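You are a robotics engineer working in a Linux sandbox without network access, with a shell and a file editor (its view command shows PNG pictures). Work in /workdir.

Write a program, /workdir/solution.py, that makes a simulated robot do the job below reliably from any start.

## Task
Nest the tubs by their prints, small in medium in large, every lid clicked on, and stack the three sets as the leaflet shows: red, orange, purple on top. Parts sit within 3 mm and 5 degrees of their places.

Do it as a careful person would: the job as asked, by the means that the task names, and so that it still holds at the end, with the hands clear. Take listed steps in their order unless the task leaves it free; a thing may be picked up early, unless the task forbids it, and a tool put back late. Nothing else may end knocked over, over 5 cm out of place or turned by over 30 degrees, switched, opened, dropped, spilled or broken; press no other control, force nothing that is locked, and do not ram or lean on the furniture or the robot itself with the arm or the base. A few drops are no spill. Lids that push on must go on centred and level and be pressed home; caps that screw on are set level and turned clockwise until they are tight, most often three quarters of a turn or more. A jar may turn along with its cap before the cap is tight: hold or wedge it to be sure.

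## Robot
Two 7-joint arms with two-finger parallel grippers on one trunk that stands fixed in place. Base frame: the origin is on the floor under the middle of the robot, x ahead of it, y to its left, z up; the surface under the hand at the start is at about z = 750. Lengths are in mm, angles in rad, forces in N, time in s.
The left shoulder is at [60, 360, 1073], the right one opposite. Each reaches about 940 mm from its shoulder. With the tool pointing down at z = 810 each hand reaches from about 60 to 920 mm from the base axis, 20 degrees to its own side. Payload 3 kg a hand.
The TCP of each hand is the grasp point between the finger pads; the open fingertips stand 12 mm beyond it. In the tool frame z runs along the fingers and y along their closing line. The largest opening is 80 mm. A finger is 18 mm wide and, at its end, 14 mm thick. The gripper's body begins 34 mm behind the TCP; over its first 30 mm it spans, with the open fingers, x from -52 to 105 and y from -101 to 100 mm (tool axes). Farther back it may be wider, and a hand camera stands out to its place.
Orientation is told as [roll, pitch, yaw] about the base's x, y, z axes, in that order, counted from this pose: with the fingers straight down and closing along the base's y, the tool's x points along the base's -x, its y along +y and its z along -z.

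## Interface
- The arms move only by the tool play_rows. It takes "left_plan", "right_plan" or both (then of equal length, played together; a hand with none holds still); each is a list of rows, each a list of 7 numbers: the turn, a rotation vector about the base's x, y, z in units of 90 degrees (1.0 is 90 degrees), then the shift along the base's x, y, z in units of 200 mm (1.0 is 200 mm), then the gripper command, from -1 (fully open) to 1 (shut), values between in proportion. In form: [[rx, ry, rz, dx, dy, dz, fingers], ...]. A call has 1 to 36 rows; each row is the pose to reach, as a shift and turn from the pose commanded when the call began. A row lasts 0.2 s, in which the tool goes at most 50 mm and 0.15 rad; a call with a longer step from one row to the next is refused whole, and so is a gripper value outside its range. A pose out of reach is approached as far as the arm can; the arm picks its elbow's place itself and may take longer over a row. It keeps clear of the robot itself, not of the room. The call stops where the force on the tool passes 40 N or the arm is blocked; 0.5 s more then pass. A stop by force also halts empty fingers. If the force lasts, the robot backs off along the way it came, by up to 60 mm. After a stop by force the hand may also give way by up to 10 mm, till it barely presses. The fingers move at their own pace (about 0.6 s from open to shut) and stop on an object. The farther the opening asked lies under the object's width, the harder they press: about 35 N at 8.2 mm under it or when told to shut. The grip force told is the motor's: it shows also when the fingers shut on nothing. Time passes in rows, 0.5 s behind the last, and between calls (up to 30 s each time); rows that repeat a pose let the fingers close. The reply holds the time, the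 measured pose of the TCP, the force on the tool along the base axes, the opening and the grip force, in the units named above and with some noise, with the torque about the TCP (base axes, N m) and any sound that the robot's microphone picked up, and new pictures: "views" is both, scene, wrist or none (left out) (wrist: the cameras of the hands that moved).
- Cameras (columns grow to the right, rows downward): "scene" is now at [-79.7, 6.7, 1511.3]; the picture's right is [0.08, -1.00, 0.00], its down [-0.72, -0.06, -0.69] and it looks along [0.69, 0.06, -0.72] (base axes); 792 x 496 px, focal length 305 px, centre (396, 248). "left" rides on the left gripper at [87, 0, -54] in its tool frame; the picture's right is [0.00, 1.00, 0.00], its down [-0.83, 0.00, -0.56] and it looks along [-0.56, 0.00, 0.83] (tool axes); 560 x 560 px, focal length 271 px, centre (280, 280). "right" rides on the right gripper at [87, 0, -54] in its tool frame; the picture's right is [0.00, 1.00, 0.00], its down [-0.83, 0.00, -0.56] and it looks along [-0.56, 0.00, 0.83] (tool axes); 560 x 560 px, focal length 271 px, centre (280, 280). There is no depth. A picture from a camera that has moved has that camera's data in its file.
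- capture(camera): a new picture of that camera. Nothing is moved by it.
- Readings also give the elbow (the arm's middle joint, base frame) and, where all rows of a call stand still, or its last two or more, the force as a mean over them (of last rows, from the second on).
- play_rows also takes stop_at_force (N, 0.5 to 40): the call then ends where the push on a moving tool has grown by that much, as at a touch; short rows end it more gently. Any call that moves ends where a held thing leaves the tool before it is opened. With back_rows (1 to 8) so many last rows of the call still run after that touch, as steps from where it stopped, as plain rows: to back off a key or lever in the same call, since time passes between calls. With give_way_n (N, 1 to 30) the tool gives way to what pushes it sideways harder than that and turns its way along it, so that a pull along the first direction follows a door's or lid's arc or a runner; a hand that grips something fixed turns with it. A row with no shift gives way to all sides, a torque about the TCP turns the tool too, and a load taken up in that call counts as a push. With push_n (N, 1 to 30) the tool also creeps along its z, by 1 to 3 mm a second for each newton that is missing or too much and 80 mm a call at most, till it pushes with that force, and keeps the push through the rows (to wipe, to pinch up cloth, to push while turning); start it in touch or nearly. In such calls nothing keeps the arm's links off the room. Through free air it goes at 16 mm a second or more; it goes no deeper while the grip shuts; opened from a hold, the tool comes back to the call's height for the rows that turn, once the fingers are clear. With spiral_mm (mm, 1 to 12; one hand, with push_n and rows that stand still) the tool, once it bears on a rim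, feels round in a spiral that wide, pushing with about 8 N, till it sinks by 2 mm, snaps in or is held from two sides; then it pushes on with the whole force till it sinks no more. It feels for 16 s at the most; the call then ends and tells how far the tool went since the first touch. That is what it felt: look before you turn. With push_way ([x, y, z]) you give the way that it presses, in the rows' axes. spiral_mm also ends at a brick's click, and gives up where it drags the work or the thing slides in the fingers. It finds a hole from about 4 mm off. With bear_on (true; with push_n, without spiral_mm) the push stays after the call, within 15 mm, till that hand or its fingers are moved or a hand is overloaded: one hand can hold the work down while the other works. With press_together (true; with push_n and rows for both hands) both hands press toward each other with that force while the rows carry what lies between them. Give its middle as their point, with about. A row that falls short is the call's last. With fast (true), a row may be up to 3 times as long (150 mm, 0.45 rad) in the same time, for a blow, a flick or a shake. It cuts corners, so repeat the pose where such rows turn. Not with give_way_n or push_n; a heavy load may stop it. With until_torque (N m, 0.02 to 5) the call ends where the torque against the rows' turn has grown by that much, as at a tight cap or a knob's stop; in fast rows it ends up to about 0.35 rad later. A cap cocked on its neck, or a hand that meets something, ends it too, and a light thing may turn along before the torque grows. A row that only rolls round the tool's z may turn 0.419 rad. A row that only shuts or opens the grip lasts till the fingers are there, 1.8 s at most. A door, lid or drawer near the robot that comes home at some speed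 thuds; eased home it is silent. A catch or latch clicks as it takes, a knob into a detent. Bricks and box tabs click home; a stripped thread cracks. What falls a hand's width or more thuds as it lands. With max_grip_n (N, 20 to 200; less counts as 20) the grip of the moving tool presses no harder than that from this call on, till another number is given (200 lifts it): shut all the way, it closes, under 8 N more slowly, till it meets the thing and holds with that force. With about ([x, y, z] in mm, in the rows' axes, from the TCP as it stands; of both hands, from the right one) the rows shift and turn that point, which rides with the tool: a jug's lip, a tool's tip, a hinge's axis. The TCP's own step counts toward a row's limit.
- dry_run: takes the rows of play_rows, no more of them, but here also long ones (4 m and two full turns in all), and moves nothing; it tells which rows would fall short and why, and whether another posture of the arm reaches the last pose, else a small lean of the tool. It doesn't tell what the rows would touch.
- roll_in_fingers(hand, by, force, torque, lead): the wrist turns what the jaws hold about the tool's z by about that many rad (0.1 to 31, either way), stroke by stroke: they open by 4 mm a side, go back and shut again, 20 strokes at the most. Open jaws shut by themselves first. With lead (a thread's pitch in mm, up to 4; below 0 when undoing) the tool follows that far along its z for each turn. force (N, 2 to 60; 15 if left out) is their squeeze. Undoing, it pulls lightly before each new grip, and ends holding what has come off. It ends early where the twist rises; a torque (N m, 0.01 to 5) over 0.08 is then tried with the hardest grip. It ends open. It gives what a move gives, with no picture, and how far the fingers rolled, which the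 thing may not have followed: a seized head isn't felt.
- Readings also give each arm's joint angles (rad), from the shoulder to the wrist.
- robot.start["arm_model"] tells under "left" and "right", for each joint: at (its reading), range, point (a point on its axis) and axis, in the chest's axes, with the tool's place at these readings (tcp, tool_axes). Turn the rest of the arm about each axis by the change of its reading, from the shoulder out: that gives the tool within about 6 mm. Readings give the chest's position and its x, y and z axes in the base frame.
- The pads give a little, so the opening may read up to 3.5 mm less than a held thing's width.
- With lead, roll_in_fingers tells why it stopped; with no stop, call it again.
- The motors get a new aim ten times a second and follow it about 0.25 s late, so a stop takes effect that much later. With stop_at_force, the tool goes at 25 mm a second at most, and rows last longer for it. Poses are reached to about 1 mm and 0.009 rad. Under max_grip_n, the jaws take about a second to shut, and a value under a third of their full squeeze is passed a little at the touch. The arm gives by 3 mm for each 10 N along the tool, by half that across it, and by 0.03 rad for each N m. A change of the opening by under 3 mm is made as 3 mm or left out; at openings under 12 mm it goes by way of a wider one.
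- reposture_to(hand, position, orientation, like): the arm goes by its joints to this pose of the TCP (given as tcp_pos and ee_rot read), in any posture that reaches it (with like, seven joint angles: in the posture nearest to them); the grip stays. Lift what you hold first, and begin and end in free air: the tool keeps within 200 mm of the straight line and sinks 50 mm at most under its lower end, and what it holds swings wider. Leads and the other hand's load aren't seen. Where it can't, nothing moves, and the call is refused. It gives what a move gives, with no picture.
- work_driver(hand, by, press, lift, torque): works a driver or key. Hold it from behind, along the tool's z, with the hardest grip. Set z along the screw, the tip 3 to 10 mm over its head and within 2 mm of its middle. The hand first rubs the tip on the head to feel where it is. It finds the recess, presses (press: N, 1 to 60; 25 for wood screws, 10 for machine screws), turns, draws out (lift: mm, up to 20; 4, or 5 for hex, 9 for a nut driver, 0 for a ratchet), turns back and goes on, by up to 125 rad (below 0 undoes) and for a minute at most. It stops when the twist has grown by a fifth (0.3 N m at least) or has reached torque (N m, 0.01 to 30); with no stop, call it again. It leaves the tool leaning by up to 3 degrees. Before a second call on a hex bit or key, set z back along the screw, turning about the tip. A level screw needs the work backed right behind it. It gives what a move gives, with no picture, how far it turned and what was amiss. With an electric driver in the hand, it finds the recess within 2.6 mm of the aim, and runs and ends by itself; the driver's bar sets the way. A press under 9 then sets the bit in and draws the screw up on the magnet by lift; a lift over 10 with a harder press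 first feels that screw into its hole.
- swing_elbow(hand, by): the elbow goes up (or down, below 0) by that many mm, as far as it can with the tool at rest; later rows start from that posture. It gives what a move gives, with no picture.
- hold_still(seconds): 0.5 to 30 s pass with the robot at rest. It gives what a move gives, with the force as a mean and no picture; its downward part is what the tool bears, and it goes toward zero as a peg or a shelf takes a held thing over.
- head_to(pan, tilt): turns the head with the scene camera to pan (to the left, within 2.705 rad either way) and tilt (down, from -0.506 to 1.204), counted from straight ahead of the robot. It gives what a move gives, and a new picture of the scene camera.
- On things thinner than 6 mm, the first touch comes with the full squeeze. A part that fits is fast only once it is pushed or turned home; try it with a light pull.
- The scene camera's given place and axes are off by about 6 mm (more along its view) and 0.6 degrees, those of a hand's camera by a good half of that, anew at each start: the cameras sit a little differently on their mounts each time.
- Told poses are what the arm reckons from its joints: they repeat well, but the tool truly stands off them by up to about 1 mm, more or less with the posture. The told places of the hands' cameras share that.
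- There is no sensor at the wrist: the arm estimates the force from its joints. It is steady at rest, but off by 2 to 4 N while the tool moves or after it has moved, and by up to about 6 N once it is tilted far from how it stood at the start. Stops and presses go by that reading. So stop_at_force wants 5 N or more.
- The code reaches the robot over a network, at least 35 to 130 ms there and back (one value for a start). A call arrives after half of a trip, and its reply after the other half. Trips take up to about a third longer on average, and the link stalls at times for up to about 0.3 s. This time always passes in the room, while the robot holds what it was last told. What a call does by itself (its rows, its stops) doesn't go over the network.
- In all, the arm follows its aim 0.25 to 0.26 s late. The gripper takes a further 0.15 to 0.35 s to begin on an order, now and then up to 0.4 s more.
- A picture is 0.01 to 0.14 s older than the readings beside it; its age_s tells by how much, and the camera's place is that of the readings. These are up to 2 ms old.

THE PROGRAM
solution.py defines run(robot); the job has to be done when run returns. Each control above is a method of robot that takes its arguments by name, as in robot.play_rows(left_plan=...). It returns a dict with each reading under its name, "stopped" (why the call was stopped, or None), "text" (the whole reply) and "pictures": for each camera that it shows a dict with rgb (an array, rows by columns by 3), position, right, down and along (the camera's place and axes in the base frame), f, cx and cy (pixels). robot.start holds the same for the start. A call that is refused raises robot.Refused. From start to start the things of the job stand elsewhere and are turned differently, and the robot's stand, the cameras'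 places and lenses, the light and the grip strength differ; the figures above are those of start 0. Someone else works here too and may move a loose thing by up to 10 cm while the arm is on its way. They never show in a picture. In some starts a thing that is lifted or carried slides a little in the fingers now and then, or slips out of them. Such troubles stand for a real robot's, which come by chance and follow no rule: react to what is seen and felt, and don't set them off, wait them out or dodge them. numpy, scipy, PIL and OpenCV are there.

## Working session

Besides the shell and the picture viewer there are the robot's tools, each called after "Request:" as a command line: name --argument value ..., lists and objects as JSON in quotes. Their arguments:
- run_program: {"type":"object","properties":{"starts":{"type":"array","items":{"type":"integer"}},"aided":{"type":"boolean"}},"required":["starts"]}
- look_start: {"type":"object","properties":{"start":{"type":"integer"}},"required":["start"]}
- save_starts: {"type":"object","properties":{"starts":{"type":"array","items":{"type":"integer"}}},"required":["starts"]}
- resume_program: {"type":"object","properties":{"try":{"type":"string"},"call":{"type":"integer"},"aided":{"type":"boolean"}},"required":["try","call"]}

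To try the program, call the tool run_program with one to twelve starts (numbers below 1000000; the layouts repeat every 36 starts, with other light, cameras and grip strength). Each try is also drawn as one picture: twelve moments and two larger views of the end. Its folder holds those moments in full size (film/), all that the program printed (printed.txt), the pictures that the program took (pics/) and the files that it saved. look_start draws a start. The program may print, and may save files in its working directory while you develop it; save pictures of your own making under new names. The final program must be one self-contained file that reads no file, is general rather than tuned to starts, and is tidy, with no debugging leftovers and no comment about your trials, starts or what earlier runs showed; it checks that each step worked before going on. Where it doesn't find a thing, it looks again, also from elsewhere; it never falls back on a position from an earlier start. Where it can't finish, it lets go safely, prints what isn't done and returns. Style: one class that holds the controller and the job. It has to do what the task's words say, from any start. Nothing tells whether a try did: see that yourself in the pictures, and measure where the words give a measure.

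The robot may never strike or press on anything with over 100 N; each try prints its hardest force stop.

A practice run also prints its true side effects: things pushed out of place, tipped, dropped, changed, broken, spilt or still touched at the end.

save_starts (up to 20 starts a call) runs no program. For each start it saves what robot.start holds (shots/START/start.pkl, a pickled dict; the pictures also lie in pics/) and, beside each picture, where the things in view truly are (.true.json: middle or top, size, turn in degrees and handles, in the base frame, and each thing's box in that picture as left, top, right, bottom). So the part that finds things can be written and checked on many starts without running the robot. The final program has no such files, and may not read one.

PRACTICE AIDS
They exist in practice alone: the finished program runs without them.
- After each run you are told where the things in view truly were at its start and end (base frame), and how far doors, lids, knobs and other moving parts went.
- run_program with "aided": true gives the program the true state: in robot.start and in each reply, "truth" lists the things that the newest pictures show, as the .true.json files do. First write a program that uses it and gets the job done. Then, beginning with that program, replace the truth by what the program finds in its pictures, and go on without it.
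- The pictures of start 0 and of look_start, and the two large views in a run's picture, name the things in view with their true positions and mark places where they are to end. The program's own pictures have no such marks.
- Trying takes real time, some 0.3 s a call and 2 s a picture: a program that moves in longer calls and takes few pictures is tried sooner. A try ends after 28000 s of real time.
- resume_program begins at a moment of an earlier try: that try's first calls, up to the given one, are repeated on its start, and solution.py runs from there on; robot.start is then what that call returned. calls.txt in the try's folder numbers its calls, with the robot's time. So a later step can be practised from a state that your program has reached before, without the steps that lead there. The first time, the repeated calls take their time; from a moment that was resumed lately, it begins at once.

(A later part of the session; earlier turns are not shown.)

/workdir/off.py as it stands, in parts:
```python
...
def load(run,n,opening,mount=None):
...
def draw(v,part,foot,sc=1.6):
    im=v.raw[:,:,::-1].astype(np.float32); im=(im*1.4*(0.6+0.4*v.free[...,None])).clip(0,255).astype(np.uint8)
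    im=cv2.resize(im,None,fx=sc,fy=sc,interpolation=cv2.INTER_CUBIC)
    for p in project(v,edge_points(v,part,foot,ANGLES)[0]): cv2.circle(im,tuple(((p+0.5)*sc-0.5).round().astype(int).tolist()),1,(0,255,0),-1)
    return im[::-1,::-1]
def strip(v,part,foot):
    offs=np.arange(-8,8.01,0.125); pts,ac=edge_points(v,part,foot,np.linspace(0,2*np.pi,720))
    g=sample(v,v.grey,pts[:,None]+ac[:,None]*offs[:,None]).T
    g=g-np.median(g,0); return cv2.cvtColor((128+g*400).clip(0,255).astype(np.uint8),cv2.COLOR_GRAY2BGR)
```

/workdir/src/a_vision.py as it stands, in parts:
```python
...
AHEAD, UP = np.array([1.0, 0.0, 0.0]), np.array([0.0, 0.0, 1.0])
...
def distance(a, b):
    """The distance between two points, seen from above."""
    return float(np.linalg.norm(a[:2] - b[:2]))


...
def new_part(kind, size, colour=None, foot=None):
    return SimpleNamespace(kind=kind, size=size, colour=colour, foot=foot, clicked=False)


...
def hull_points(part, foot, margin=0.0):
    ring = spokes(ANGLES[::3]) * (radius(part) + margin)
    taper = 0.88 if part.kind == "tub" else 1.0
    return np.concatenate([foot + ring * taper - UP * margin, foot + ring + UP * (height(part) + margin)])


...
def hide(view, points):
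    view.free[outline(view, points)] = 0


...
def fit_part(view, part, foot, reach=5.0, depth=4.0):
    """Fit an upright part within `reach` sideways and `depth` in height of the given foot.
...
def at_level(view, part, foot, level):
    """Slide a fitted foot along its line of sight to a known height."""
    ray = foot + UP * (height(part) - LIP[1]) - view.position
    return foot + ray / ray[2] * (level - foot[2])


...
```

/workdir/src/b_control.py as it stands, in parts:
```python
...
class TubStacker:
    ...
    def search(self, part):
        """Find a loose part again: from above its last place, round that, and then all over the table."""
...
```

```bash
cd /workdir && grep -n -A32 "^pick medium orange lid" runs/028_start54/log.txt | head -60 | cut -c1-230; echo; grep -n -A32 "^pick medium orange lid" runs/028_start38/log.txt | head -40 | cut -c1-230; echo; grep -n -A60 "^fetch_base" runs/028_start42/log.txt | cut -c1-230
```

```text
1081:pick medium orange lid
1082-grasp_turn medium orange lid
1083-  grasp_turn => [ 0.  0. 90.]
1084-  #448 t=588 l [698.3, 515.9, 1023.1] [-0.002, 0.001, 1.568] F[1.1, 0.0, -1.2] w40.1 0.1 q[ 0.02  0.39 -0.29]  
1085-  #449 t=589 l [698.7, 516.1, 872.6] [-0.002, 0.001, 1.568] F[-0.3, 1.4, -1.4] w40.1 0.1 q[-0.01  0.59 -0.25]  
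1086-  #450 capture pic95
1087-     fit medium orange lid from [697.43 516.75 752.5 ] -> [689.69 518.26 754.02] 0.99 ('TRUE', [692.0, 519.0], [755.0, 764.0], 0)
1088-  #451 t=591 l [690.1, 518.5, 808.5] [-0.002, 0.001, 1.568] F[0.1, -0.7, -0.2] w40.1 0.0 q[-0.03  0.69 -0.23]  
1089-  #452 t=593 l [690.2, 518.6, 785.6] [-0.002, 0.001, 1.568] F[0.8, -0.4, 0.7] w40.1 0.1 q[-0.04  0.74 -0.22]  
1090-  #453 capture pic96
1091-     fit medium orange lid from [689.69 518.26 754.02] -> [691.07 518.37 754.02] 0.8 ('TRUE', [692.0, 519.0], [755.0, 764.0], 0)
1092-  #454 t=594 l [689.8, 518.7, 777.0] [-0.002, 0.001, 1.568] F[0.1, -1.3, 0.6] w40.1 0.0 q[-0.04  0.75 -0.21]  
1093-  #455 t=596 l [690.2, 518.0, 771.4] [0.0, 0.001, 1.568] F[1.0, -0.5, 0.7] w40.1 0.0 q[-0.04  0.77 -0.21]  stopped in row 8 (left hand): the force on the tool changed by as much
1094-  #456 t=598 l [690.2, 518.1, 771.4] [0.0, 0.001, 1.568] F[0.8, -0.7, 0.8] w55.3 0.0 q[-0.04  0.77 -0.21]  
1095-  #457 t=599 l [691.1, 521.1, 772.5] [-0.002, -0.002, 1.566] F[-0.4, -1.8, 0.8] w53.0 0.1 q[-0.05  0.77 -0.21]  stopped in row 1 (left hand): the force on the tool passed its limit a
1096-put_back
1097-  #458 t=600 l [690.2, 517.8, 771.4] [-0.003, -0.004, 1.566] F[0.5, -0.9, -0.2] w54.6 0.0 q[-0.04  0.76 -0.21]  
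1098-  #459 t=602 l [690.3, 517.8, 772.6] [-0.003, -0.004, 1.566] F[0.8, -1.0, -0.6] w54.6 0.1 q[-0.04  0.76 -0.21]  
1099-  #460 t=604 l [690.3, 517.8, 772.6] [-0.003, -0.004, 1.566] F[0.7, -1.0, -0.4] w52.5 0.1 q[-0.04  0.76 -0.21]  
1100-  #461 t=605 l [690.0, 517.7, 774.5] [-0.003, -0.004, 1.566] F[1.0, -1.0, -1.6] w52.5 0.0 q[-0.04  0.76 -0.21]  
1101-  #462 t=606 l [689.9, 517.7, 774.5] [-0.003, -0.004, 1.566] F[0.9, -0.9, -1.5] w45.6 0.0 q[-0.04  0.76 -0.21]  
1102-  #463 t=608 l [690.4, 517.3, 794.9] [-0.003, -0.004, 1.566] F[1.2, -0.7, -1.2] w45.6 0.0 q[-0.03  0.72 -0.23]  
1103-  put_back => None
1104-search medium orange lid
1105-  #464 t=609 l [690.0, 517.4, 1030.5] [-0.003, -0.004, 1.566] F[1.0, -0.7, -1.2] w45.6 0.0 q[ 0.03  0.35 -0.31]  
1106-  #465 t=612 l [700.1, 517.2, 1030.2] [-0.005, -0.002, -0.003] F[0.1, 0.3, -0.7] w79.6 0.1 q[-0.15  0.37 -0.11]  
1107-  #466 capture pic97
1108-  search => None
1109-grasp_turn medium orange lid
1110-  grasp_turn => [ 0.  0. 90.]
1111-  #467 t=616 l [691.4, 512.8, 1030.1] [-0.004, -0.003, 1.572] F[-0.3, -0.3, 1.0] w40.5 0.0 q[ 0.03  0.35 -0.31]  
1112-  #468 t=618 l [691.5, 512.8, 872.5] [-0.005, -0.004, 1.569] F[1.8, -1.3, 1.2] w40.5 0.2 q[ 0.    0.57 -0.26]  
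1113-  #469 capture pic98
--
1216:pick medium orange lid
1217-grasp_turn medium orange lid
1218-  grasp_turn => [ 0.  0. 90.]
1219-  #510 t=683 l [689.6, 513.7, 1029.7] [0.004, 0.005, 1.566] F[2.6, 0.8, -1.3] w40.0 0.1 q[ 0.05  0.36 -0.33]  
1220-  #511 t=685 l [689.9, 513.7, 872.5] [0.007, 0.007, 1.562] F[-0.5, 1.3, -0.8] w40.0 0.0 q[ 0.04  0.58 -0.31]  
1221-  #512 capture pic107
1222-     fit medium orange lid from [690.44 513.19 752.5 ] -> [689.05 513.21 754.26] 0.97 ('TRUE', [690.0, 514.0], [755.0, 764.0], 0)
1223-  #513 t=686 l [689.3, 514.3, 809.5] [0.005, 0.007, 1.564] F[1.5, -1.0, 0.4] w40.0 0.0 q[ 0.02  0.69 -0.28]  
1224-  #514 t=688 l [688.6, 513.5, 786.0] [0.007, 0.007, 1.564] F[0.8, -0.7, -0.4] w40.0 0.0 q[ 0.01  0.74 -0.27]  
1225-  #515 capture pic108
1226-     fit medium orange lid from [689.05 513.21 754.26] -> [689.23 513.35 754.26] 0.87 ('TRUE', [690.0, 514.0], [755.0, 764.0], 0)
1227-  #516 t=689 l [689.3, 513.3, 777.6] [0.007, 0.007, 1.564] F[-0.6, -0.8, -1.1] w40.0 0.1 q[ 0.01  0.76 -0.26]  
1228-  #517 t=691 l [688.8, 513.0, 771.5] [0.007, 0.007, 1.564] F[-0.3, 0.4, 0.5] w40.0 0.1 q[ 0.01  0.77 -0.26]  stopped in row 7 (left hand): the force on the tool changed by as much
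1229-  #518 t=692 l [688.7, 513.0, 771.8] [0.007, 0.007, 1.564] F[-0.3, 0.5, 1.4] w55.3 0.1 q[ 0.01  0.77 -0.26]  
1230-  #519 t=694 l [688.6, 513.8, 799.6] [0.007, 0.007, 1.564] F[1.5, 0.0, -1.0] w55.3 0.0 q[ 0.02  0.71 -0.27]  
1231-still_held
1232-  #520 capture pic109
1233-     fit medium orange lid from [688.6 513.8 782.3] -> [688.34 513.62 782.01] 1.0 ('TRUE', [689.0, 514.0], [783.0, 792.0], 0)
1234-  still_held => True
1235-     hang [ -0.6  -0.  -17.3]
1236-  pick => None
1237-bring medium orange lid
1238-find_stack large orange tub 
1239-  #521 t=696 l [688.6, 514.0, 1069.9] [0.007, 0.007, 1.562] F[0.1, 0.2, -1.5] w55.3 0.2 q[ 0.09  0.33 -0.38]  
1240-  #522 t=699 l [552.3, -86.7, 1118.1] [-0.002, 0.003, 0.0] F[0.6, 0.5, 0.4] w55.3 0.0 q[0.61 0.35 0.16]  
1241-  #523 capture pic110

918:pick medium orange lid
919-grasp_turn medium orange lid
920-  grasp_turn => [ 0.  0. 90.]
921-  #391 t=511 l [595.9, 570.3, 1023.8] [-0.002, 0.003, 1.574] F[-0.1, 1.1, 0.0] w40.0 0.0 q[-0.57  0.13  0.2 ]  
922-  #392 t=513 l [596.4, 570.5, 872.3] [-0.002, 0.004, 1.573] F[0.7, 1.0, 0.7] w40.0 0.0 q[-0.61  0.38  0.23]  
923-  #393 capture pic92
924-     fit medium orange lid from [595.59 570.87 752.5 ] -> [591.15 568.88 755.57] 0.97 ('TRUE', [592.0, 569.0], [755.0, 764.0], 0)
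925-  #394 t=514 l [592.0, 569.0, 810.1] [-0.002, 0.004, 1.573] F[-0.7, 0.6, 1.6] w40.0 0.1 q[-0.59  0.51  0.21]  
926-  #395 t=516 l [590.9, 569.0, 787.3] [-0.002, 0.004, 1.573] F[-0.3, 0.8, 0.1] w40.0 0.1 q[-0.58  0.56  0.19]  
927-  #396 capture pic93
928-     fit medium orange lid from [591.15 568.88 755.57] -> [591.27 568.45 755.57] 0.74 ('TRUE', [592.0, 569.0], [755.0, 764.0], 0)
929-  #397 t=517 l [590.8, 569.4, 778.2] [-0.002, 0.004, 1.573] F[1.0, 0.5, 0.4] w40.0 0.0 q[-0.58  0.58  0.18]  
930-  #398 t=520 l [591.1, 569.6, 771.4] [-0.002, 0.004, 1.573] F[0.0, 1.4, 0.5] w40.0 0.2 q[-0.57  0.6   0.18]  stopped in row 9 (left hand): the force on the tool changed by as much
931-  #399 t=521 l [593.1, 569.2, 775.6] [0.002, 0.002, 1.572] F[2.0, 2.3, 10.0] w55.7 0.0 q[-0.57  0.59  0.18]  
932-  #400 t=522 l [591.2, 569.5, 798.7] [-0.001, 0.003, 1.572] F[2.7, 1.0, 0.2] w56.0 0.1 q[-0.58  0.53  0.19]  
933-still_held
934-  #401 capture pic94
935-     fit medium orange lid from [591.2 569.5 781.4] -> [593.43 572.55 777.4 ] 0.0 ('TRUE', [597.0, 534.0], [755.0, 764.0], 0)
936-  still_held => False
937-     hang [ -0.6  -0.  -17.3]
938-put_back
939-  #402 t=525 l [591.6, 568.9, 775.7] [0.0, 0.003, 1.572] F[0.7, 1.6, -0.2] w56.0 0.0 q[-0.56  0.59  0.17]  stopped in row 6 (left hand): the force on the tool changed by as much
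940-  #403 t=526 l [591.8, 570.1, 776.8] [-0.001, 0.003, 1.572] F[0.4, 1.1, 0.8] w56.0 0.1 q[-0.56  0.59  0.17]  
941-  #404 t=528 l [591.8, 570.1, 776.8] [-0.001, 0.003, 1.572] F[0.6, 1.0, 0.9] w51.9 0.2 q[-0.56  0.59  0.17]  
942-  #405 t=528 l [591.9, 569.8, 779.7] [-0.001, 0.003, 1.572] F[0.4, 2.3, 0.5] w51.9 0.1 q[-0.56  0.58  0.17]  
943-  #406 t=530 l [592.0, 569.8, 779.8] [-0.001, 0.003, 1.572] F[0.4, 2.1, 0.5] w45.8 0.1 q[-0.56  0.58  0.17]  
944-  #407 t=531 l [591.7, 569.6, 799.9] [-0.001, 0.003, 1.572] F[0.8, 1.4, 0.0] w45.8 0.1 q[-0.57  0.53  0.18]  
945-  put_back => None
946-search medium orange lid
947-  #408 t=533 l [592.0, 569.7, 1030.9] [-0.002, 0.004, 1.574] F[0.2, 1.4, -1.3] w45.8 0.0 q[-0.59  0.11  0.23]  
948-  #409 t=536 l [601.7, 569.6, 1031.3] [-0.003, -0.004, -0.007] F[0.0, 1.7, 0.8] w80.0 0.0 q[-0.64  0.14  0.28]  
949-  #410 capture pic95
950-  search => None

31:fetch_base large red tub
32-choose_site large red tub
33-  choose_site => [436.91 -40.   750.  ]
34-  #27 t=42 l [489.8, 570.6, 1059.7] [0.0, 0.0, -0.002] F[-0.5, 0.3, 0.5] w80.0 0.1 q[-0.39 -0.19 -0.06]  
35-  #28 t=43 l [400.3, 450.3, 1058.9] [0.004, -0.002, 0.0] F[-1.0, 0.2, 0.3] w80.0 0.0 q[-0.34 -0.61  0.07]  
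36-  #29 t=46 r [743.2, -80.5, 1059.9] [0.344, 0.0, -1.185] F[0.6, -0.4, -0.1] w30.4 0.1 q[0.18 0.44 0.25]  
37-  #30 t=47 r [743.9, -81.2, 908.4] [0.351, -0.002, -1.184] F[0.4, -0.3, 0.1] w30.4 0.0 q[0.23 0.64 0.17]  
38-  #31 capture pic11
39-     fit large red tub from [825.18 -48.26 752.5 ] -> [828.92 -46.34 745.35] 0.57 ('TRUE', [827.0, -46.0], [750.0, 818.0], 0)
40-search large red tub
41-  #32 t=49 r [743.2, -82.3, 1029.5] [0.348, -0.002, -1.183] F[0.5, -0.3, 0.7] w30.4 0.1 q[0.18 0.47 0.24]  
42-  #33 t=51 r [746.8, -84.2, 1029.8] [0.003, -0.005, 0.004] F[-0.5, -0.7, 0.1] w80.0 0.2 q[0.11 0.7  0.41]  
43-  #34 capture pic12
44-  search => None
45-  #35 t=54 r [742.4, -81.1, 1029.7] [0.354, 0.004, -1.183] F[1.1, -1.2, 1.0] w30.0 0.1 q[0.17 0.46 0.25]  
46-  #36 t=56 r [742.4, -80.7, 908.2] [0.355, 0.002, -1.18] F[0.4, -1.7, 0.1] w30.0 0.0 q[0.21 0.63 0.19]  
47-  #37 capture pic13
48-     fit large red tub from [823.75 -47.26 752.5 ] -> [829.26 -46.34 744.94] 0.56 ('TRUE', [827.0, -46.0], [750.0, 818.0], 0)
49-search large red tub
50-  #38 t=57 r [741.7, -80.9, 1030.0] [0.353, 0.002, -1.18] F[0.6, 0.2, 0.5] w30.0 0.1 q[0.16 0.46 0.26]  
51-  #39 t=60 r [746.2, -82.8, 1029.6] [0.0, 0.002, 0.005] F[0.6, 0.2, 0.2] w79.6 0.1 q[0.11 0.71 0.42]  
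52-  #40 capture pic14
53-  search => None
54-  #41 t=63 r [742.3, -81.0, 1030.1] [0.351, 0.003, -1.185] F[0.3, -1.3, 0.0] w30.4 0.0 q[0.16 0.46 0.26]  
55-  #42 t=64 r [742.8, -80.9, 908.5] [0.351, 0.002, -1.18] F[1.0, -0.4, 0.7] w30.4 0.0 q[0.21 0.63 0.2 ]  
56-  #43 capture pic15
57-     fit large red tub from [823.75 -47.39 752.5 ] -> [829.17 -46.26 744.99] 0.57 ('TRUE', [827.0, -46.0], [750.0, 818.0], 0)
58-search large red tub
59-  #44 t=66 r [742.3, -81.1, 1029.9] [0.349, 0.002, -1.182] F[1.2, -0.4, 0.2] w30.4 0.1 q[0.19 0.46 0.23]  
60-  #45 t=68 r [745.9, -82.9, 1029.8] [-0.002, 0.004, 0.005] F[1.0, 0.5, 0.0] w80.0 0.0 q[0.1  0.71 0.43]  
61-  #46 capture pic16
62-  search => None
63-  #47 t=71 r [741.6, -80.3, 1029.3] [0.349, 0.003, -1.183] F[2.0, -0.5, -0.6] w29.6 0.2 q[0.15 0.46 0.27]  
64-  #48 t=73 r [742.6, -80.4, 908.7] [0.353, 0.004, -1.18] F[0.3, -1.7, -0.4] w29.6 0.1 q[0.2  0.64 0.2 ]  
65-  #49 capture pic17
66-     fit large red tub from [823.57 -47.34 752.5 ] -> [829.06 -46.57 744.41] 0.57 ('TRUE', [827.0, -46.0], [750.0, 818.0], 0)
67-search large red tub
68-  #50 t=74 r [742.2, -81.2, 1029.7] [0.349, 0.003, -1.18] F[0.7, -0.9, -0.6] w29.6 0.1 q[0.18 0.46 0.24]  
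69-  #51 t=76 r [745.8, -82.4, 1029.4] [0.005, -0.004, 0.0] F[0.2, 0.3, 0.1] w80.0 0.1 q[0.09 0.7  0.44]  
70-  #52 capture pic18
71-  search => None
72-  #53 t=80 r [742.0, -81.0, 1029.6] [0.349, 0.0, -1.185] F[1.1, -1.1, 0.3] w30.0 0.1 q[0.18 0.46 0.24]  
73-  #54 t=81 r [742.2, -80.2, 908.8] [0.349, -0.002, -1.181] F[1.3, -1.1, 1.3] w30.0 0.1 q[0.2  0.64 0.21]  
74-  #55 capture pic19
75-     fit large red tub from [823.77 -47.34 752.5 ] -> [829.15 -46.31 745.37] 0.56 ('TRUE', [827.0, -46.0], [750.0, 818.0], 0)
76-search large red tub
77-  #56 t=82 r [741.8, -80.7, 1029.4] [0.345, -0.002, -1.181] F[1.0, -0.2, 0.1] w30.0 0.0 q[0.17 0.46 0.25]  
78-  #57 t=85 r [746.0, -82.6, 1030.1] [0.003, -0.004, 0.004] F[1.3, 0.0, -0.5] w79.6 0.0 q[0.09 0.71 0.45]  
79-  #58 capture pic20
80-  search => None
81-  #59 t=87 r [745.8, -83.0, 1059.6] [0.004, -0.003, -0.002] F[0.6, -0.9, -0.4] w79.6 0.0 q[0.1  0.7  0.45]  
82-  #60 t=90 r [400.1, -450.3, 1059.1] [0.004, -0.003, 0.0] F[0.8, 0.7, 0.5] w79.6 0.0 q[-0.39 -0.61  0.13]  
```

```bash
cd /workdir && cat off.py; ls runs/028_start42/pics | head -40; grep -h -A8 "^fetch_base" runs/02[458]_*/log.txt | grep "fit large red" | cut -c1-170
```

```text
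import json,re,glob,time
exec(open('/workdir/src/a_vision.py').read())
np.set_printoptions(precision=2,suppress=True,linewidth=200)
def mounts(run):
    M={}
    for l in open(run+'/log.txt'):
        m=re.match(r'\s+mount (\w+) (\[.*\])',l)
        if m: M[m[1]]=np.array(eval(m[2]))
    return M
def load(run,n,opening,mount=None):
    f=sorted(g for g in glob.glob(f'{run}/pics/*.json') if '/000_' not in g)[n-1]; j=json.load(open(f)); h=f.split('_')[-1][:-5]
    j['rgb']=cv2.imread(f[:-5]+'.png')[:,:,::-1]
    cam=np.array([j['right'],j['down'],j['along']]).T
    tool=np.array([[0,1,0],[-0.8275,0,-0.5615],[-0.5615,0,0.8275]]).T
    T=cam@np.linalg.inv(tool); tcp=np.array(j['position'])-T@[87,0,-54]
    turn=Rotation.from_matrix(T@np.diag([-1.,1,-1]))
    v=make_view(j,mounts(run)[h] if mount is None else mount,tcp,turn,opening); v.raw=j['rgb']; v.turn=turn
    return v
def draw(v,part,foot,sc=1.6):
    im=v.raw[:,:,::-1].astype(np.float32); im=(im*1.4*(0.6+0.4*v.free[...,None])).clip(0,255).astype(np.uint8)
    im=cv2.resize(im,None,fx=sc,fy=sc,interpolation=cv2.INTER_CUBIC)
    for p in project(v,edge_points(v,part,foot,ANGLES)[0]): cv2.circle(im,tuple(((p+0.5)*sc-0.5).round().astype(int).tolist()),1,(0,255,0),-1)
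    return im[::-1,::-1]
def strip(v,part,foot):
    offs=np.arange(-8,8.01,0.125); pts,ac=edge_points(v,part,foot,np.linspace(0,2*np.pi,720))
    g=sample(v,v.grey,pts[:,None]+ac[:,None]*offs[:,None]).T
    g=g-np.median(g,0); return cv2.cvtColor((128+g*400).clip(0,255).astype(np.uint8),cv2.COLOR_GRAY2BGR)
000_left.json
000_left.png
000_right.json
000_right.png
000_scene.json
000_scene.png
005_right.json
005_right.png
008_right.json
008_right.png
010_right.json
010_right.png
013_right.json
013_right.png
019_left.json
019_left.png
022_left.json
022_left.png
024_left.json
024_left.png
027_left.json
027_left.png
029_left.json
029_left.png
032_left.json
032_left.png
038_right.json
038_right.png
042_right.json
042_right.png
045_right.json
045_right.png
049_right.json
049_right.png
053_right.json
053_right.png
057_right.json
057_right.png
060_right.json
060_right.png
     fit large red tub from [835.11 -75.5  752.5 ] -> [841.14 -80.24 742.81] 0.81 ('TRUE', [838.0, -77.0], [750.0, 818.0], 0)
     fit large red tub from [850.45 -39.89 752.5 ] -> [857.74 -37.8  747.27] 0.71 ('TRUE', [856.0, -41.0], [750.0, 818.0], 0)
     fit large red tub from [879.37 -81.72 752.5 ] -> [874.51 -81.98 755.21] 0.9 ('TRUE', [878.0, -81.0], [750.0, 818.0], 0)
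     fit large red tub from [889.03 -18.33 752.5 ] -> [889.89 -15.09 747.3 ] 0.89 ('TRUE', [890.0, -17.0], [750.0, 818.0], 0)
     fit large red tub from [841.35   2.94 752.5 ] -> [843.31   2.18 754.36] 0.99 ('TRUE', [843.0, 2.0], [750.0, 818.0], 0)
     fit large red tub from [826.96 -76.76 752.5 ] -> [828.69 -78.91 746.73] 0.69 ('TRUE', [827.0, -77.0], [750.0, 818.0], 0)
     fit large red tub from [846.05 -23.47 752.5 ] -> [847.1  -25.16 752.7 ] 1.0 ('TRUE', [848.0, -25.0], [750.0, 818.0], 0)
     fit large red tub from [853.9    9.67 752.5 ] -> [855.78  11.52 749.63] 0.86 ('TRUE', [855.0, 9.0], [750.0, 818.0], 0)
     fit large red tub from [825.18 -48.26 752.5 ] -> [828.92 -46.34 745.35] 0.57 ('TRUE', [827.0, -46.0], [750.0, 818.0], 0)
     fit large red tub from [807.87 -93.77 752.5 ] -> [804.59 -90.74 754.07] 0.62 ('TRUE', [808.0, -94.0], [750.0, 818.0], 0)
     fit large red tub from [861.41  -9.59 752.5 ] -> [864.54 -12.2  749.01] 0.99 ('TRUE', [862.0, -13.0], [750.0, 818.0], 0)
     fit large red tub from [836.59   4.67 752.5 ] -> [837.88   6.23 754.21] 0.97 ('TRUE', [839.0, 6.0], [750.0, 818.0], 0)
     fit large red tub from [ 879.88 -100.93  752.5 ] -> [879.56 -96.79 748.46] 0.74 ('TRUE', [882.0, -97.0], [750.0, 818.0], 0)
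     fit large red tub from [ 736.61 -229.4   752.5 ] -> [ 743.27 -223.12  746.05] 0.72 ('TRUE', [744.0, -225.0], [750.0, 818.0], 0)
     fit large red tub from [879.04   6.76 752.5 ] -> [882.21  10.88 746.64] 0.99 ('TRUE', [880.0, 6.0], [750.0, 818.0], 0)
     fit large red tub from [906.2  -77.03 752.5 ] -> [908.78 -82.35 749.28] 0.65 ('TRUE', [905.0, -81.0], [750.0, 818.0], 0)
```

```bash
cd /workdir && cat > t11.py <<'E'
exec(open('off.py').read())
ims=[]
for run,n,foot in (('runs/028_start42',11,[828.92,-46.34,745.35]),('runs/028_start43',11,[804.59,-90.74,754.07]),('runs/028_start39',11,[828.69,-78.91,746.73])):
    v=load(run,n,30.0,np.zeros(6)); p=new_part('tub','large','red')
    f,s=fit_part(v,p,np.array(foot),reach=14,depth=8); print(f,s)
    ims.append(np.vstack([draw(v,p,f,1.2),cv2.resize(strip(v,p,f),(672,129))]))
cv2.imwrite('dbg.png',np.hstack(ims))
E
python3 t11.py
```

```text
[828.92 -46.34 745.35] 0.5694444444444444
[804.59 -90.74 754.06] 0.625
[828.04 -79.07 747.59] 0.6944444444444444
```

View /workdir/dbg.png

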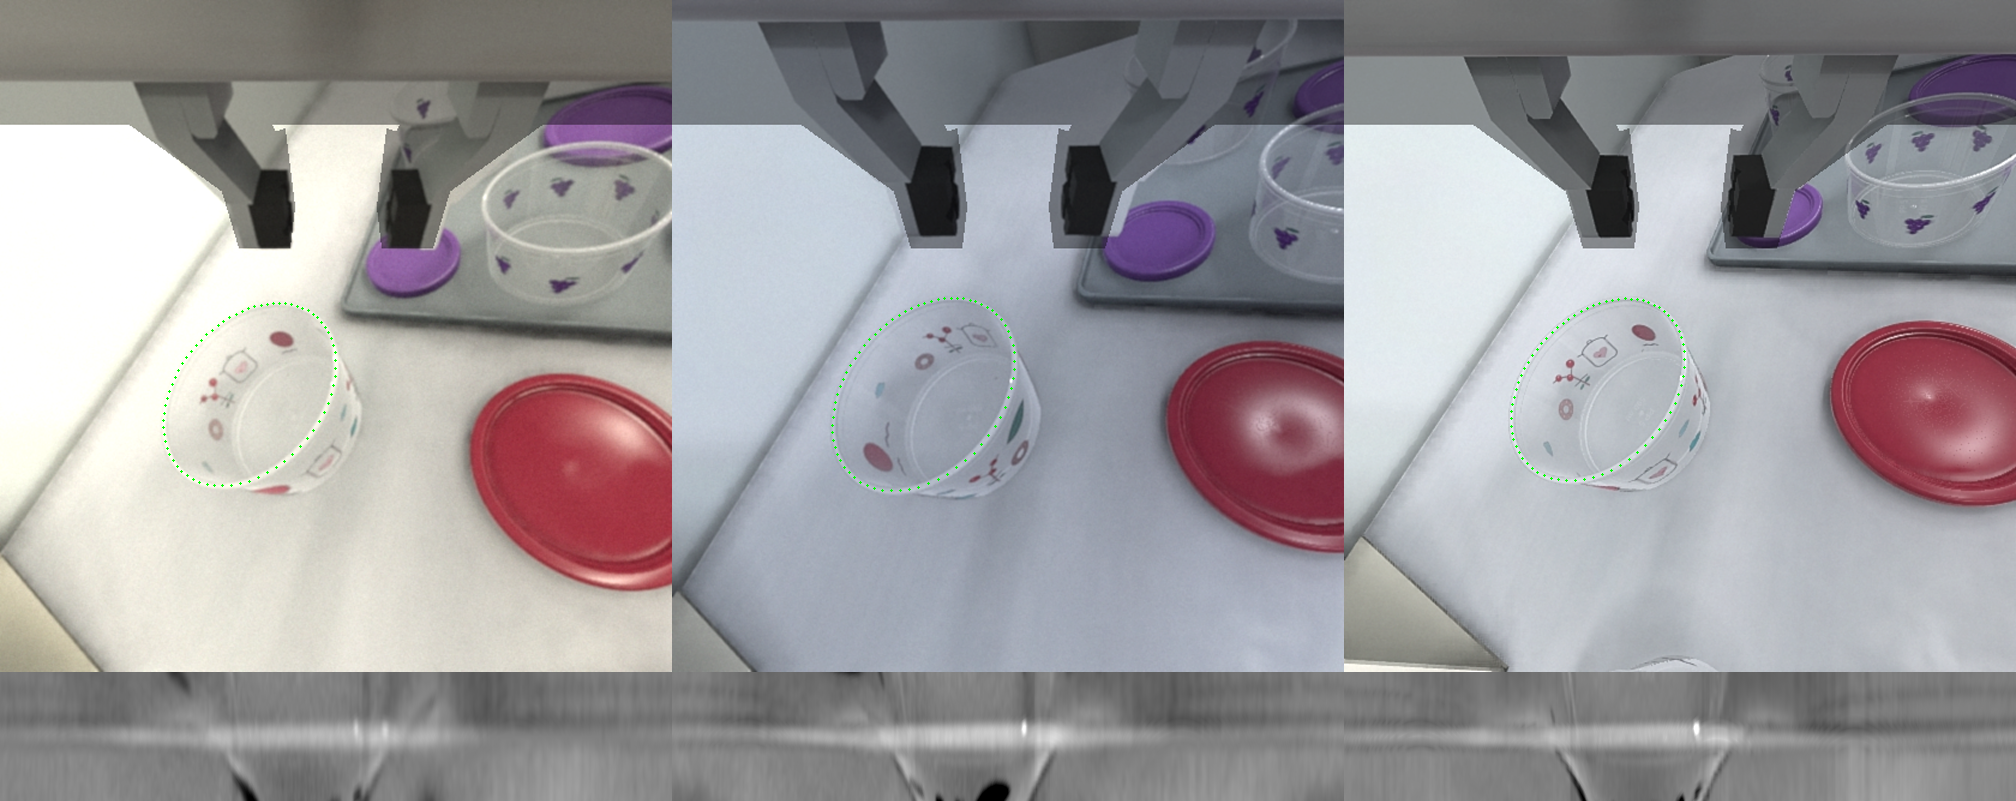

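```bash
cd /workdir && cat > t12.py <<'E'
exec(open('off.py').read())
rng=np.random.default_rng(0)
for run in sorted(glob.glob('runs/02[458]_*')):
    L=open(run+'/log.txt').read().split('\n')
    i=[k for k,l in enumerate(L) if l.startswith('fetch_base')][0]
    for k in range(i,i+14):
        m=re.match(r'\s+fit large red tub .* -> \[\s*(\S+)\s+(\S+)\s+(\S+?)\s*\] (\S+)',L[k])
        if m: break
    n=int(re.search(r'pic(\d+)',L[k-1])[1]); foot=np.array([float(x) for x in m.groups()[:3]])
    v=load(run,n,30.0,np.zeros(6)); p=new_part('tub','large','red'); bad=[]
    for _ in range(40):
        a=rng.uniform(0,6.3); d=rng.uniform(15,100)
        f,s=fit_part(v,p,foot+[d*np.cos(a),d*np.sin(a),0],reach=14,depth=8)
        if distance(at_level(v,p,f,750),at_level(v,p,foot,750))>4: bad.append((round(s,2),round(distance(f,foot))))
    print(run,m[4],sorted(bad)[-4:])
E
python3 t12.py
```

```text
runs/024_start22 0.81 [(np.float64(0.19), 8), (np.float64(0.19), 59), (np.float64(0.21), 37), (np.float64(0.22), 41)]
runs/025_start37 0.71 [(np.float64(0.19), 76), (np.float64(0.19), 76), (np.float64(0.21), 70), (np.float64(0.21), 86)]
runs/025_start50 0.9 [(np.float64(0.2), 54), (np.float64(0.22), 38), (np.float64(0.24), 11), (np.float64(0.24), 81)]
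runs/025_start59 0.89 [(np.float64(0.21), 69), (np.float64(0.22), 23), (np.float64(0.36), 9), (np.float64(0.38), 14)]
runs/028_start38 0.99 [(np.float64(0.26), 86), (np.float64(0.28), 36), (np.float64(0.3), 76), (np.float64(0.32), 84)]
runs/028_start39 0.69 [(np.float64(0.21), 30), (np.float64(0.22), 17), (np.float64(0.26), 17), (np.float64(0.31), 18)]
runs/028_start40 1.0 [(np.float64(0.18), 111), (np.float64(0.19), 18), (np.float64(0.21), 92), (np.float64(0.24), 58)]
runs/028_start41 0.86 [(np.float64(0.18), 26), (np.float64(0.19), 47), (np.float64(0.25), 13), (np.float64(0.25), 20)]
runs/028_start42 0.57 [(np.float64(0.17), 27), (np.float64(0.18), 22), (np.float64(0.18), 73), (np.float64(0.19), 26)]
runs/028_start43 0.62 [(np.float64(0.15), 31), (np.float64(0.17), 23), (np.float64(0.22), 77), (np.float64(0.22), 77)]
runs/028_start44 0.99 [(np.float64(0.19), 35), (np.float64(0.2), 93), (np.float64(0.22), 15), (np.float64(0.35), 12)]
runs/028_start45 0.97 [(np.float64(0.24), 98), (np.float64(0.25), 62), (np.float64(0.26), 17), (np.float64(0.26), 28)]
runs/028_start54 0.74 [(np.float64(0.18), 76), (np.float64(0.19), 22), (np.float64(0.22), 94), (np.float64(0.28), 7)]
runs/028_start55 0.72 [(np.float64(0.18), 13), (np.float64(0.18), 49), (np.float64(0.19), 113), (np.float64(0.23), 85)]
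runs/028_start60 0.99 [(np.float64(0.25), 79), (np.float64(0.27), 76), (np.float64(0.35), 15), (np.float64(0.36), 13)]
runs/028_start66 0.65 [(np.float64(0.17), 33), (np.float64(0.17), 34), (np.float64(0.26), 18), (np.float64(0.28), 23)]
```

```bash
cd /workdir && cat > sup.py <<'E'
import re,sys,collections,numpy as np
acc=collections.defaultdict(list)
for run in sys.argv[1:]:
    ctx=None;k=0
    for l in open(run+'/log.txt'):
        w=l.split(' ')[0].strip()
        if w in('pick','calibrate','find_stack','inspect','still_held','fetch_base','grasp_turn'): ctx=w;k=0
        if l.startswith('  find_stack =>'): ctx='inspect-fit';k=0
        m=re.match(r'\s+fit (\w+) (\w+) (\w+) .* -> \[(.*?)\] (\S+)',l)
        if m:
            key=(ctx+(str(min(k,1)) if ctx in('grasp_turn','find_stack') else ''),m[3],m[2]=='red'); k+=1
            acc[key].append((float(m[5]),run.split('start')[1]+m[1][0]+m[2][0]))
for k in sorted(acc): v=sorted(acc[k]); print(k,len(v),'med',v[len(v)//2][0],' '.join('%.2f:%s'%x for x in v[:9]))
E
python3 sup.py runs/02[58]_*
```

```text
('calibrate', 'tub', True) 252 med 0.99 0.58:45lr 0.62:38lr 0.64:60lr 0.64:60lr 0.67:60lr 0.68:66lr 0.72:39lr 0.72:44lr 0.72:45lr
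('fetch_base', 'tub', True) 23 med 0.72 0.56:42lr 0.56:42lr 0.57:42lr 0.57:42lr 0.57:42lr 0.60:41lr 0.62:43lr 0.65:66lr 0.69:39lr
('find_stack0', 'lid', False) 28 med 1.0 0.83:38lo 0.86:59lo 0.88:43lo 0.89:40lo 0.89:66lo 0.90:37lo 0.90:39lo 0.90:45lo 0.90:55lo
('find_stack0', 'lid', True) 28 med 1.0 0.60:44lr 0.62:54lr 0.72:40lr 0.78:43lr 0.78:50lr 0.78:55lr 0.82:37lr 0.83:60lr 0.85:66lr
('find_stack0', 'tub', False) 292 med 1.0 0.99:38lp 0.99:54lp 1.00:37lo 1.00:37lo 1.00:37lo 1.00:37lo 1.00:37lo 1.00:37lo 1.00:37lo
('find_stack0', 'tub', True) 142 med 1.0 1.00:37lr 1.00:37lr 1.00:37lr 1.00:37lr 1.00:37lr 1.00:37lr 1.00:37lr 1.00:37lr 1.00:37lr
('find_stack1', 'tub', False) 195 med 1.0 0.90:41sp 0.93:43so 0.94:38so 0.94:60so 0.96:45sp 0.97:45so 0.99:37so 0.99:38sp 0.99:39sp
('find_stack1', 'tub', True) 95 med 1.0 0.47:40sr 0.51:44sr 0.54:50sr 0.58:37sr 0.60:38sr 0.61:60sr 0.62:59sr 0.65:43sr 0.65:55sr
('grasp_turn0', 'lid', False) 89 med 1.0 0.00:54lo 0.10:38lo 0.96:41mo 0.97:38mo 0.97:50mo 0.97:54mo 0.99:40mo 0.99:45mo 0.99:54mo
('grasp_turn0', 'lid', True) 42 med 1.0 0.96:60mr 0.97:45mr 0.99:55lr 1.00:37lr 1.00:37mr 1.00:37sr 1.00:38lr 1.00:38mr 1.00:38sr
('grasp_turn0', 'tub', False) 86 med 1.0 0.92:60sp 0.94:41lo 0.94:45sp 0.94:55sp 0.96:39sp 0.96:54sp 0.96:55lo 0.97:40lo 0.99:37sp
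('grasp_turn0', 'tub', True) 30 med 1.0 0.94:45sr 0.97:45sr 0.99:44sr 0.99:60sr 1.00:37mr 1.00:37sr 1.00:38mr 1.00:38sr 1.00:39mr
('grasp_turn1', 'lid', False) 87 med 0.96 0.69:41mo 0.69:54lo 0.70:40mo 0.70:59mp 0.74:38mo 0.76:44mo 0.76:59lp 0.77:55mp 0.77:66lo
('grasp_turn1', 'lid', True) 42 med 0.89 0.62:40lr 0.71:45lr 0.71:50lr 0.72:43mr 0.73:41lr 0.73:44lr 0.73:60lr 0.76:37mr 0.76:38lr
('grasp_turn1', 'tub', False) 86 med 0.98 0.00:60lo 0.65:54sp 0.70:66lp 0.72:59lo 0.72:66lo 0.74:54lp 0.76:55sp 0.76:60sp 0.78:45sp
('grasp_turn1', 'tub', True) 30 med 1.0 0.00:44mr 0.00:45sr 0.92:37mr 0.92:66mr 0.94:41mr 0.94:50mr 0.98:44mr 0.98:45sr 1.00:37sr
('inspect', 'lid', False) 28 med 1.0 0.97:37lp 0.97:41lp 0.99:50lp 0.99:54lp 0.99:66lp 1.00:37lo 1.00:38lo 1.00:38lp 1.00:39lo
('inspect', 'lid', True) 14 med 1.0 1.00:37lr 1.00:38lr 1.00:39lr 1.00:40lr 1.00:41lr 1.00:43lr 1.00:44lr 1.00:45lr 1.00:50lr
('inspect-fit', 'lid', False) 87 med 1.0 0.14:54mo 1.00:37mo 1.00:37mp 1.00:37so 1.00:37sp 1.00:38mo 1.00:38mp 1.00:38so 1.00:38sp
('inspect-fit', 'lid', True) 37 med 1.0 1.00:37mr 1.00:37sr 1.00:38mr 1.00:38sr 1.00:39mr 1.00:39sr 1.00:39sr 1.00:39sr 1.00:39sr
('inspect-fit', 'tub', False) 89 med 1.0 1.00:37lo 1.00:37lp 1.00:37mo 1.00:37mp 1.00:37so 1.00:37sp 1.00:38lo 1.00:38lp 1.00:38mo
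('inspect-fit', 'tub', True) 35 med 1.0 0.88:44sr 0.90:39sr 0.90:40sr 0.90:66sr 0.92:55sr 0.92:60sr 0.92:66sr 0.93:37sr 0.93:41sr
('still_held', 'lid', False) 174 med 0.98 0.00:38mo 0.58:54mo 0.62:66mp 0.69:59mo 0.72:55mo 0.73:54mp 0.75:45mo 0.77:40mp 0.78:55mp
('still_held', 'lid', True) 84 med 0.98 0.83:55lr 0.84:41mr 0.85:54mr 0.86:40lr 0.86:50sr 0.86:55lr 0.86:59mr 0.87:37mr 0.87:38mr
```

```bash
cd /workdir && cat > t13.py <<'E'
exec(open('off.py').read())
ims=[]
for run,pat,op in (('runs/028_start44',r'fit large red lid .*\] 0\.6 ',79.1),('runs/028_start54',r'fit large red lid .*\] 0\.62 ',79.1),('runs/028_start66',r'fit medium purple lid .*\] 0\.62 ',55.9),('runs/028_start54',r'fit medium orange lid .*\] 0\.58 ',55.9)):
    L=open(run+'/log.txt').read().split('\n')
    k=[k for k,l in enumerate(L) if re.search(pat,l)][0]; print('\n'.join(x[:200] for x in L[k-3:k+4]))
    m=re.match(r'\s+fit (\w+) (\w+) (\w+) .* -> \[\s*(\S+)\s+(\S+)\s+(\S+?)\s*\] (\S+)',L[k])
    n=int(re.search(r'pic(\d+)',L[k-1])[1]); foot=np.array([float(x) for x in m.groups()[3:6]])
    v=load(run,n,op); p=new_part(m[3],m[1],m[2])
    if 'red' in pat: hide(v,hull_points(new_part('tub','large'),v.tcp-UP*65,3.0))
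    ims.append(draw(v,p,foot,0.9))
cv2.imwrite('dbg.png',np.hstack(ims))
E
python3 t13.py
```

```text
  #308 t=402 l [379.3, -8.5, 1024.5] [-0.002, -0.004, 0.004] F[0.1, 1.5, -1.3] w69.0 0.1 q[-0.04 -0.2   0.88]  
  #309 t=403 l [433.9, -7.5, 1024.2] [0.0, 0.0, 0.004] F[1.1, 2.0, -1.8] w69.0 0.1 q[-0.1  -0.03  0.87]  
  #310 capture pic74
     fit large red lid from [378.84  -8.02 810.81] -> [377.89  -6.98 811.68] 0.6 ('TRUE', [380.0, -8.0], [811.0, 820.0], 0)
  find_stack => 
     fit large orange tub from [378.45  -7.36 816.11] -> [378.78  -7.03 816.82] 1.0 ('TRUE', [380.0, -8.0], [816.0, 885.0], 1)
  inspect => True
  #325 t=418 l [470.7, -82.0, 1023.8] [-0.002, -0.002, 0.0] F[0.5, -0.2, -1.3] w69.2 0.1 q[0.67 0.21 0.16]  
  #326 t=420 l [525.2, -82.1, 1023.8] [-0.002, 0.002, 0.0] F[0.5, 0.4, -0.9] w69.2 0.0 q[0.63 0.33 0.14]  
  #327 capture pic73
     fit large red lid from [470.29 -81.76 810.26] -> [469.88 -82.4  811.69] 0.62 ('TRUE', [472.0, -83.0], [811.0, 820.0], 0)
  find_stack => 
     fit large orange tub from [470.28 -82.56 815.56] -> [471.19 -82.48 815.44] 1.0 ('TRUE', [472.0, -83.0], [816.0, 885.0], 0)
  inspect => True
  #840 t=1017 r [485.7, -67.3, 979.8] [0.0, 0.005, 0.003] F[-1.4, -1.2, 0.7] w55.2 0.0 q[ 0.62  0.03 -0.02]  
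still_held
  #841 capture pic152
     fit medium purple lid from [485.7 -67.3 962.5] -> [487.42 -66.52 962.4 ] 0.62 
  still_held => True
     hang [  2.38   0.07 -17.86]
set_down medium purple lid
still_held
  #491 capture pic104
       TRUTH rLt(472,-84,784|68 t0 y-26) rMt(473,-84,781|56 t0 y-90) rSt(473,-83,778|44 t0 y-165) rSl(473,-83,798|9 t0 y-100) rMl(473,-84,807|9 t0 y-36) rLl(472,-84,816|9 t0 y-161) oLt(472,-84,850|69 
     fit medium orange lid from [472.3 -87.  896.3] -> [473.05 -86.75 894.4 ] 0.58 ('TRUE', [473.0, -87.0], [891.0, 911.0], 6)
  still_held => False
     hang [ -0.6  -0.  -17.3]
set_down medium orange lidTraceback (most recent call last):
  File "/workdir/t13.py", line 7, in <module>
    n=int(re.search(r'pic(\d+)',L[k-1])[1]); foot=np.array([float(x) for x in m.groups()[3:6]])
          ~~~~~~~~~~~~~~~~~~~~~~~~~~~~~^^^
TypeError: 'NoneType' object is not subscriptable
```

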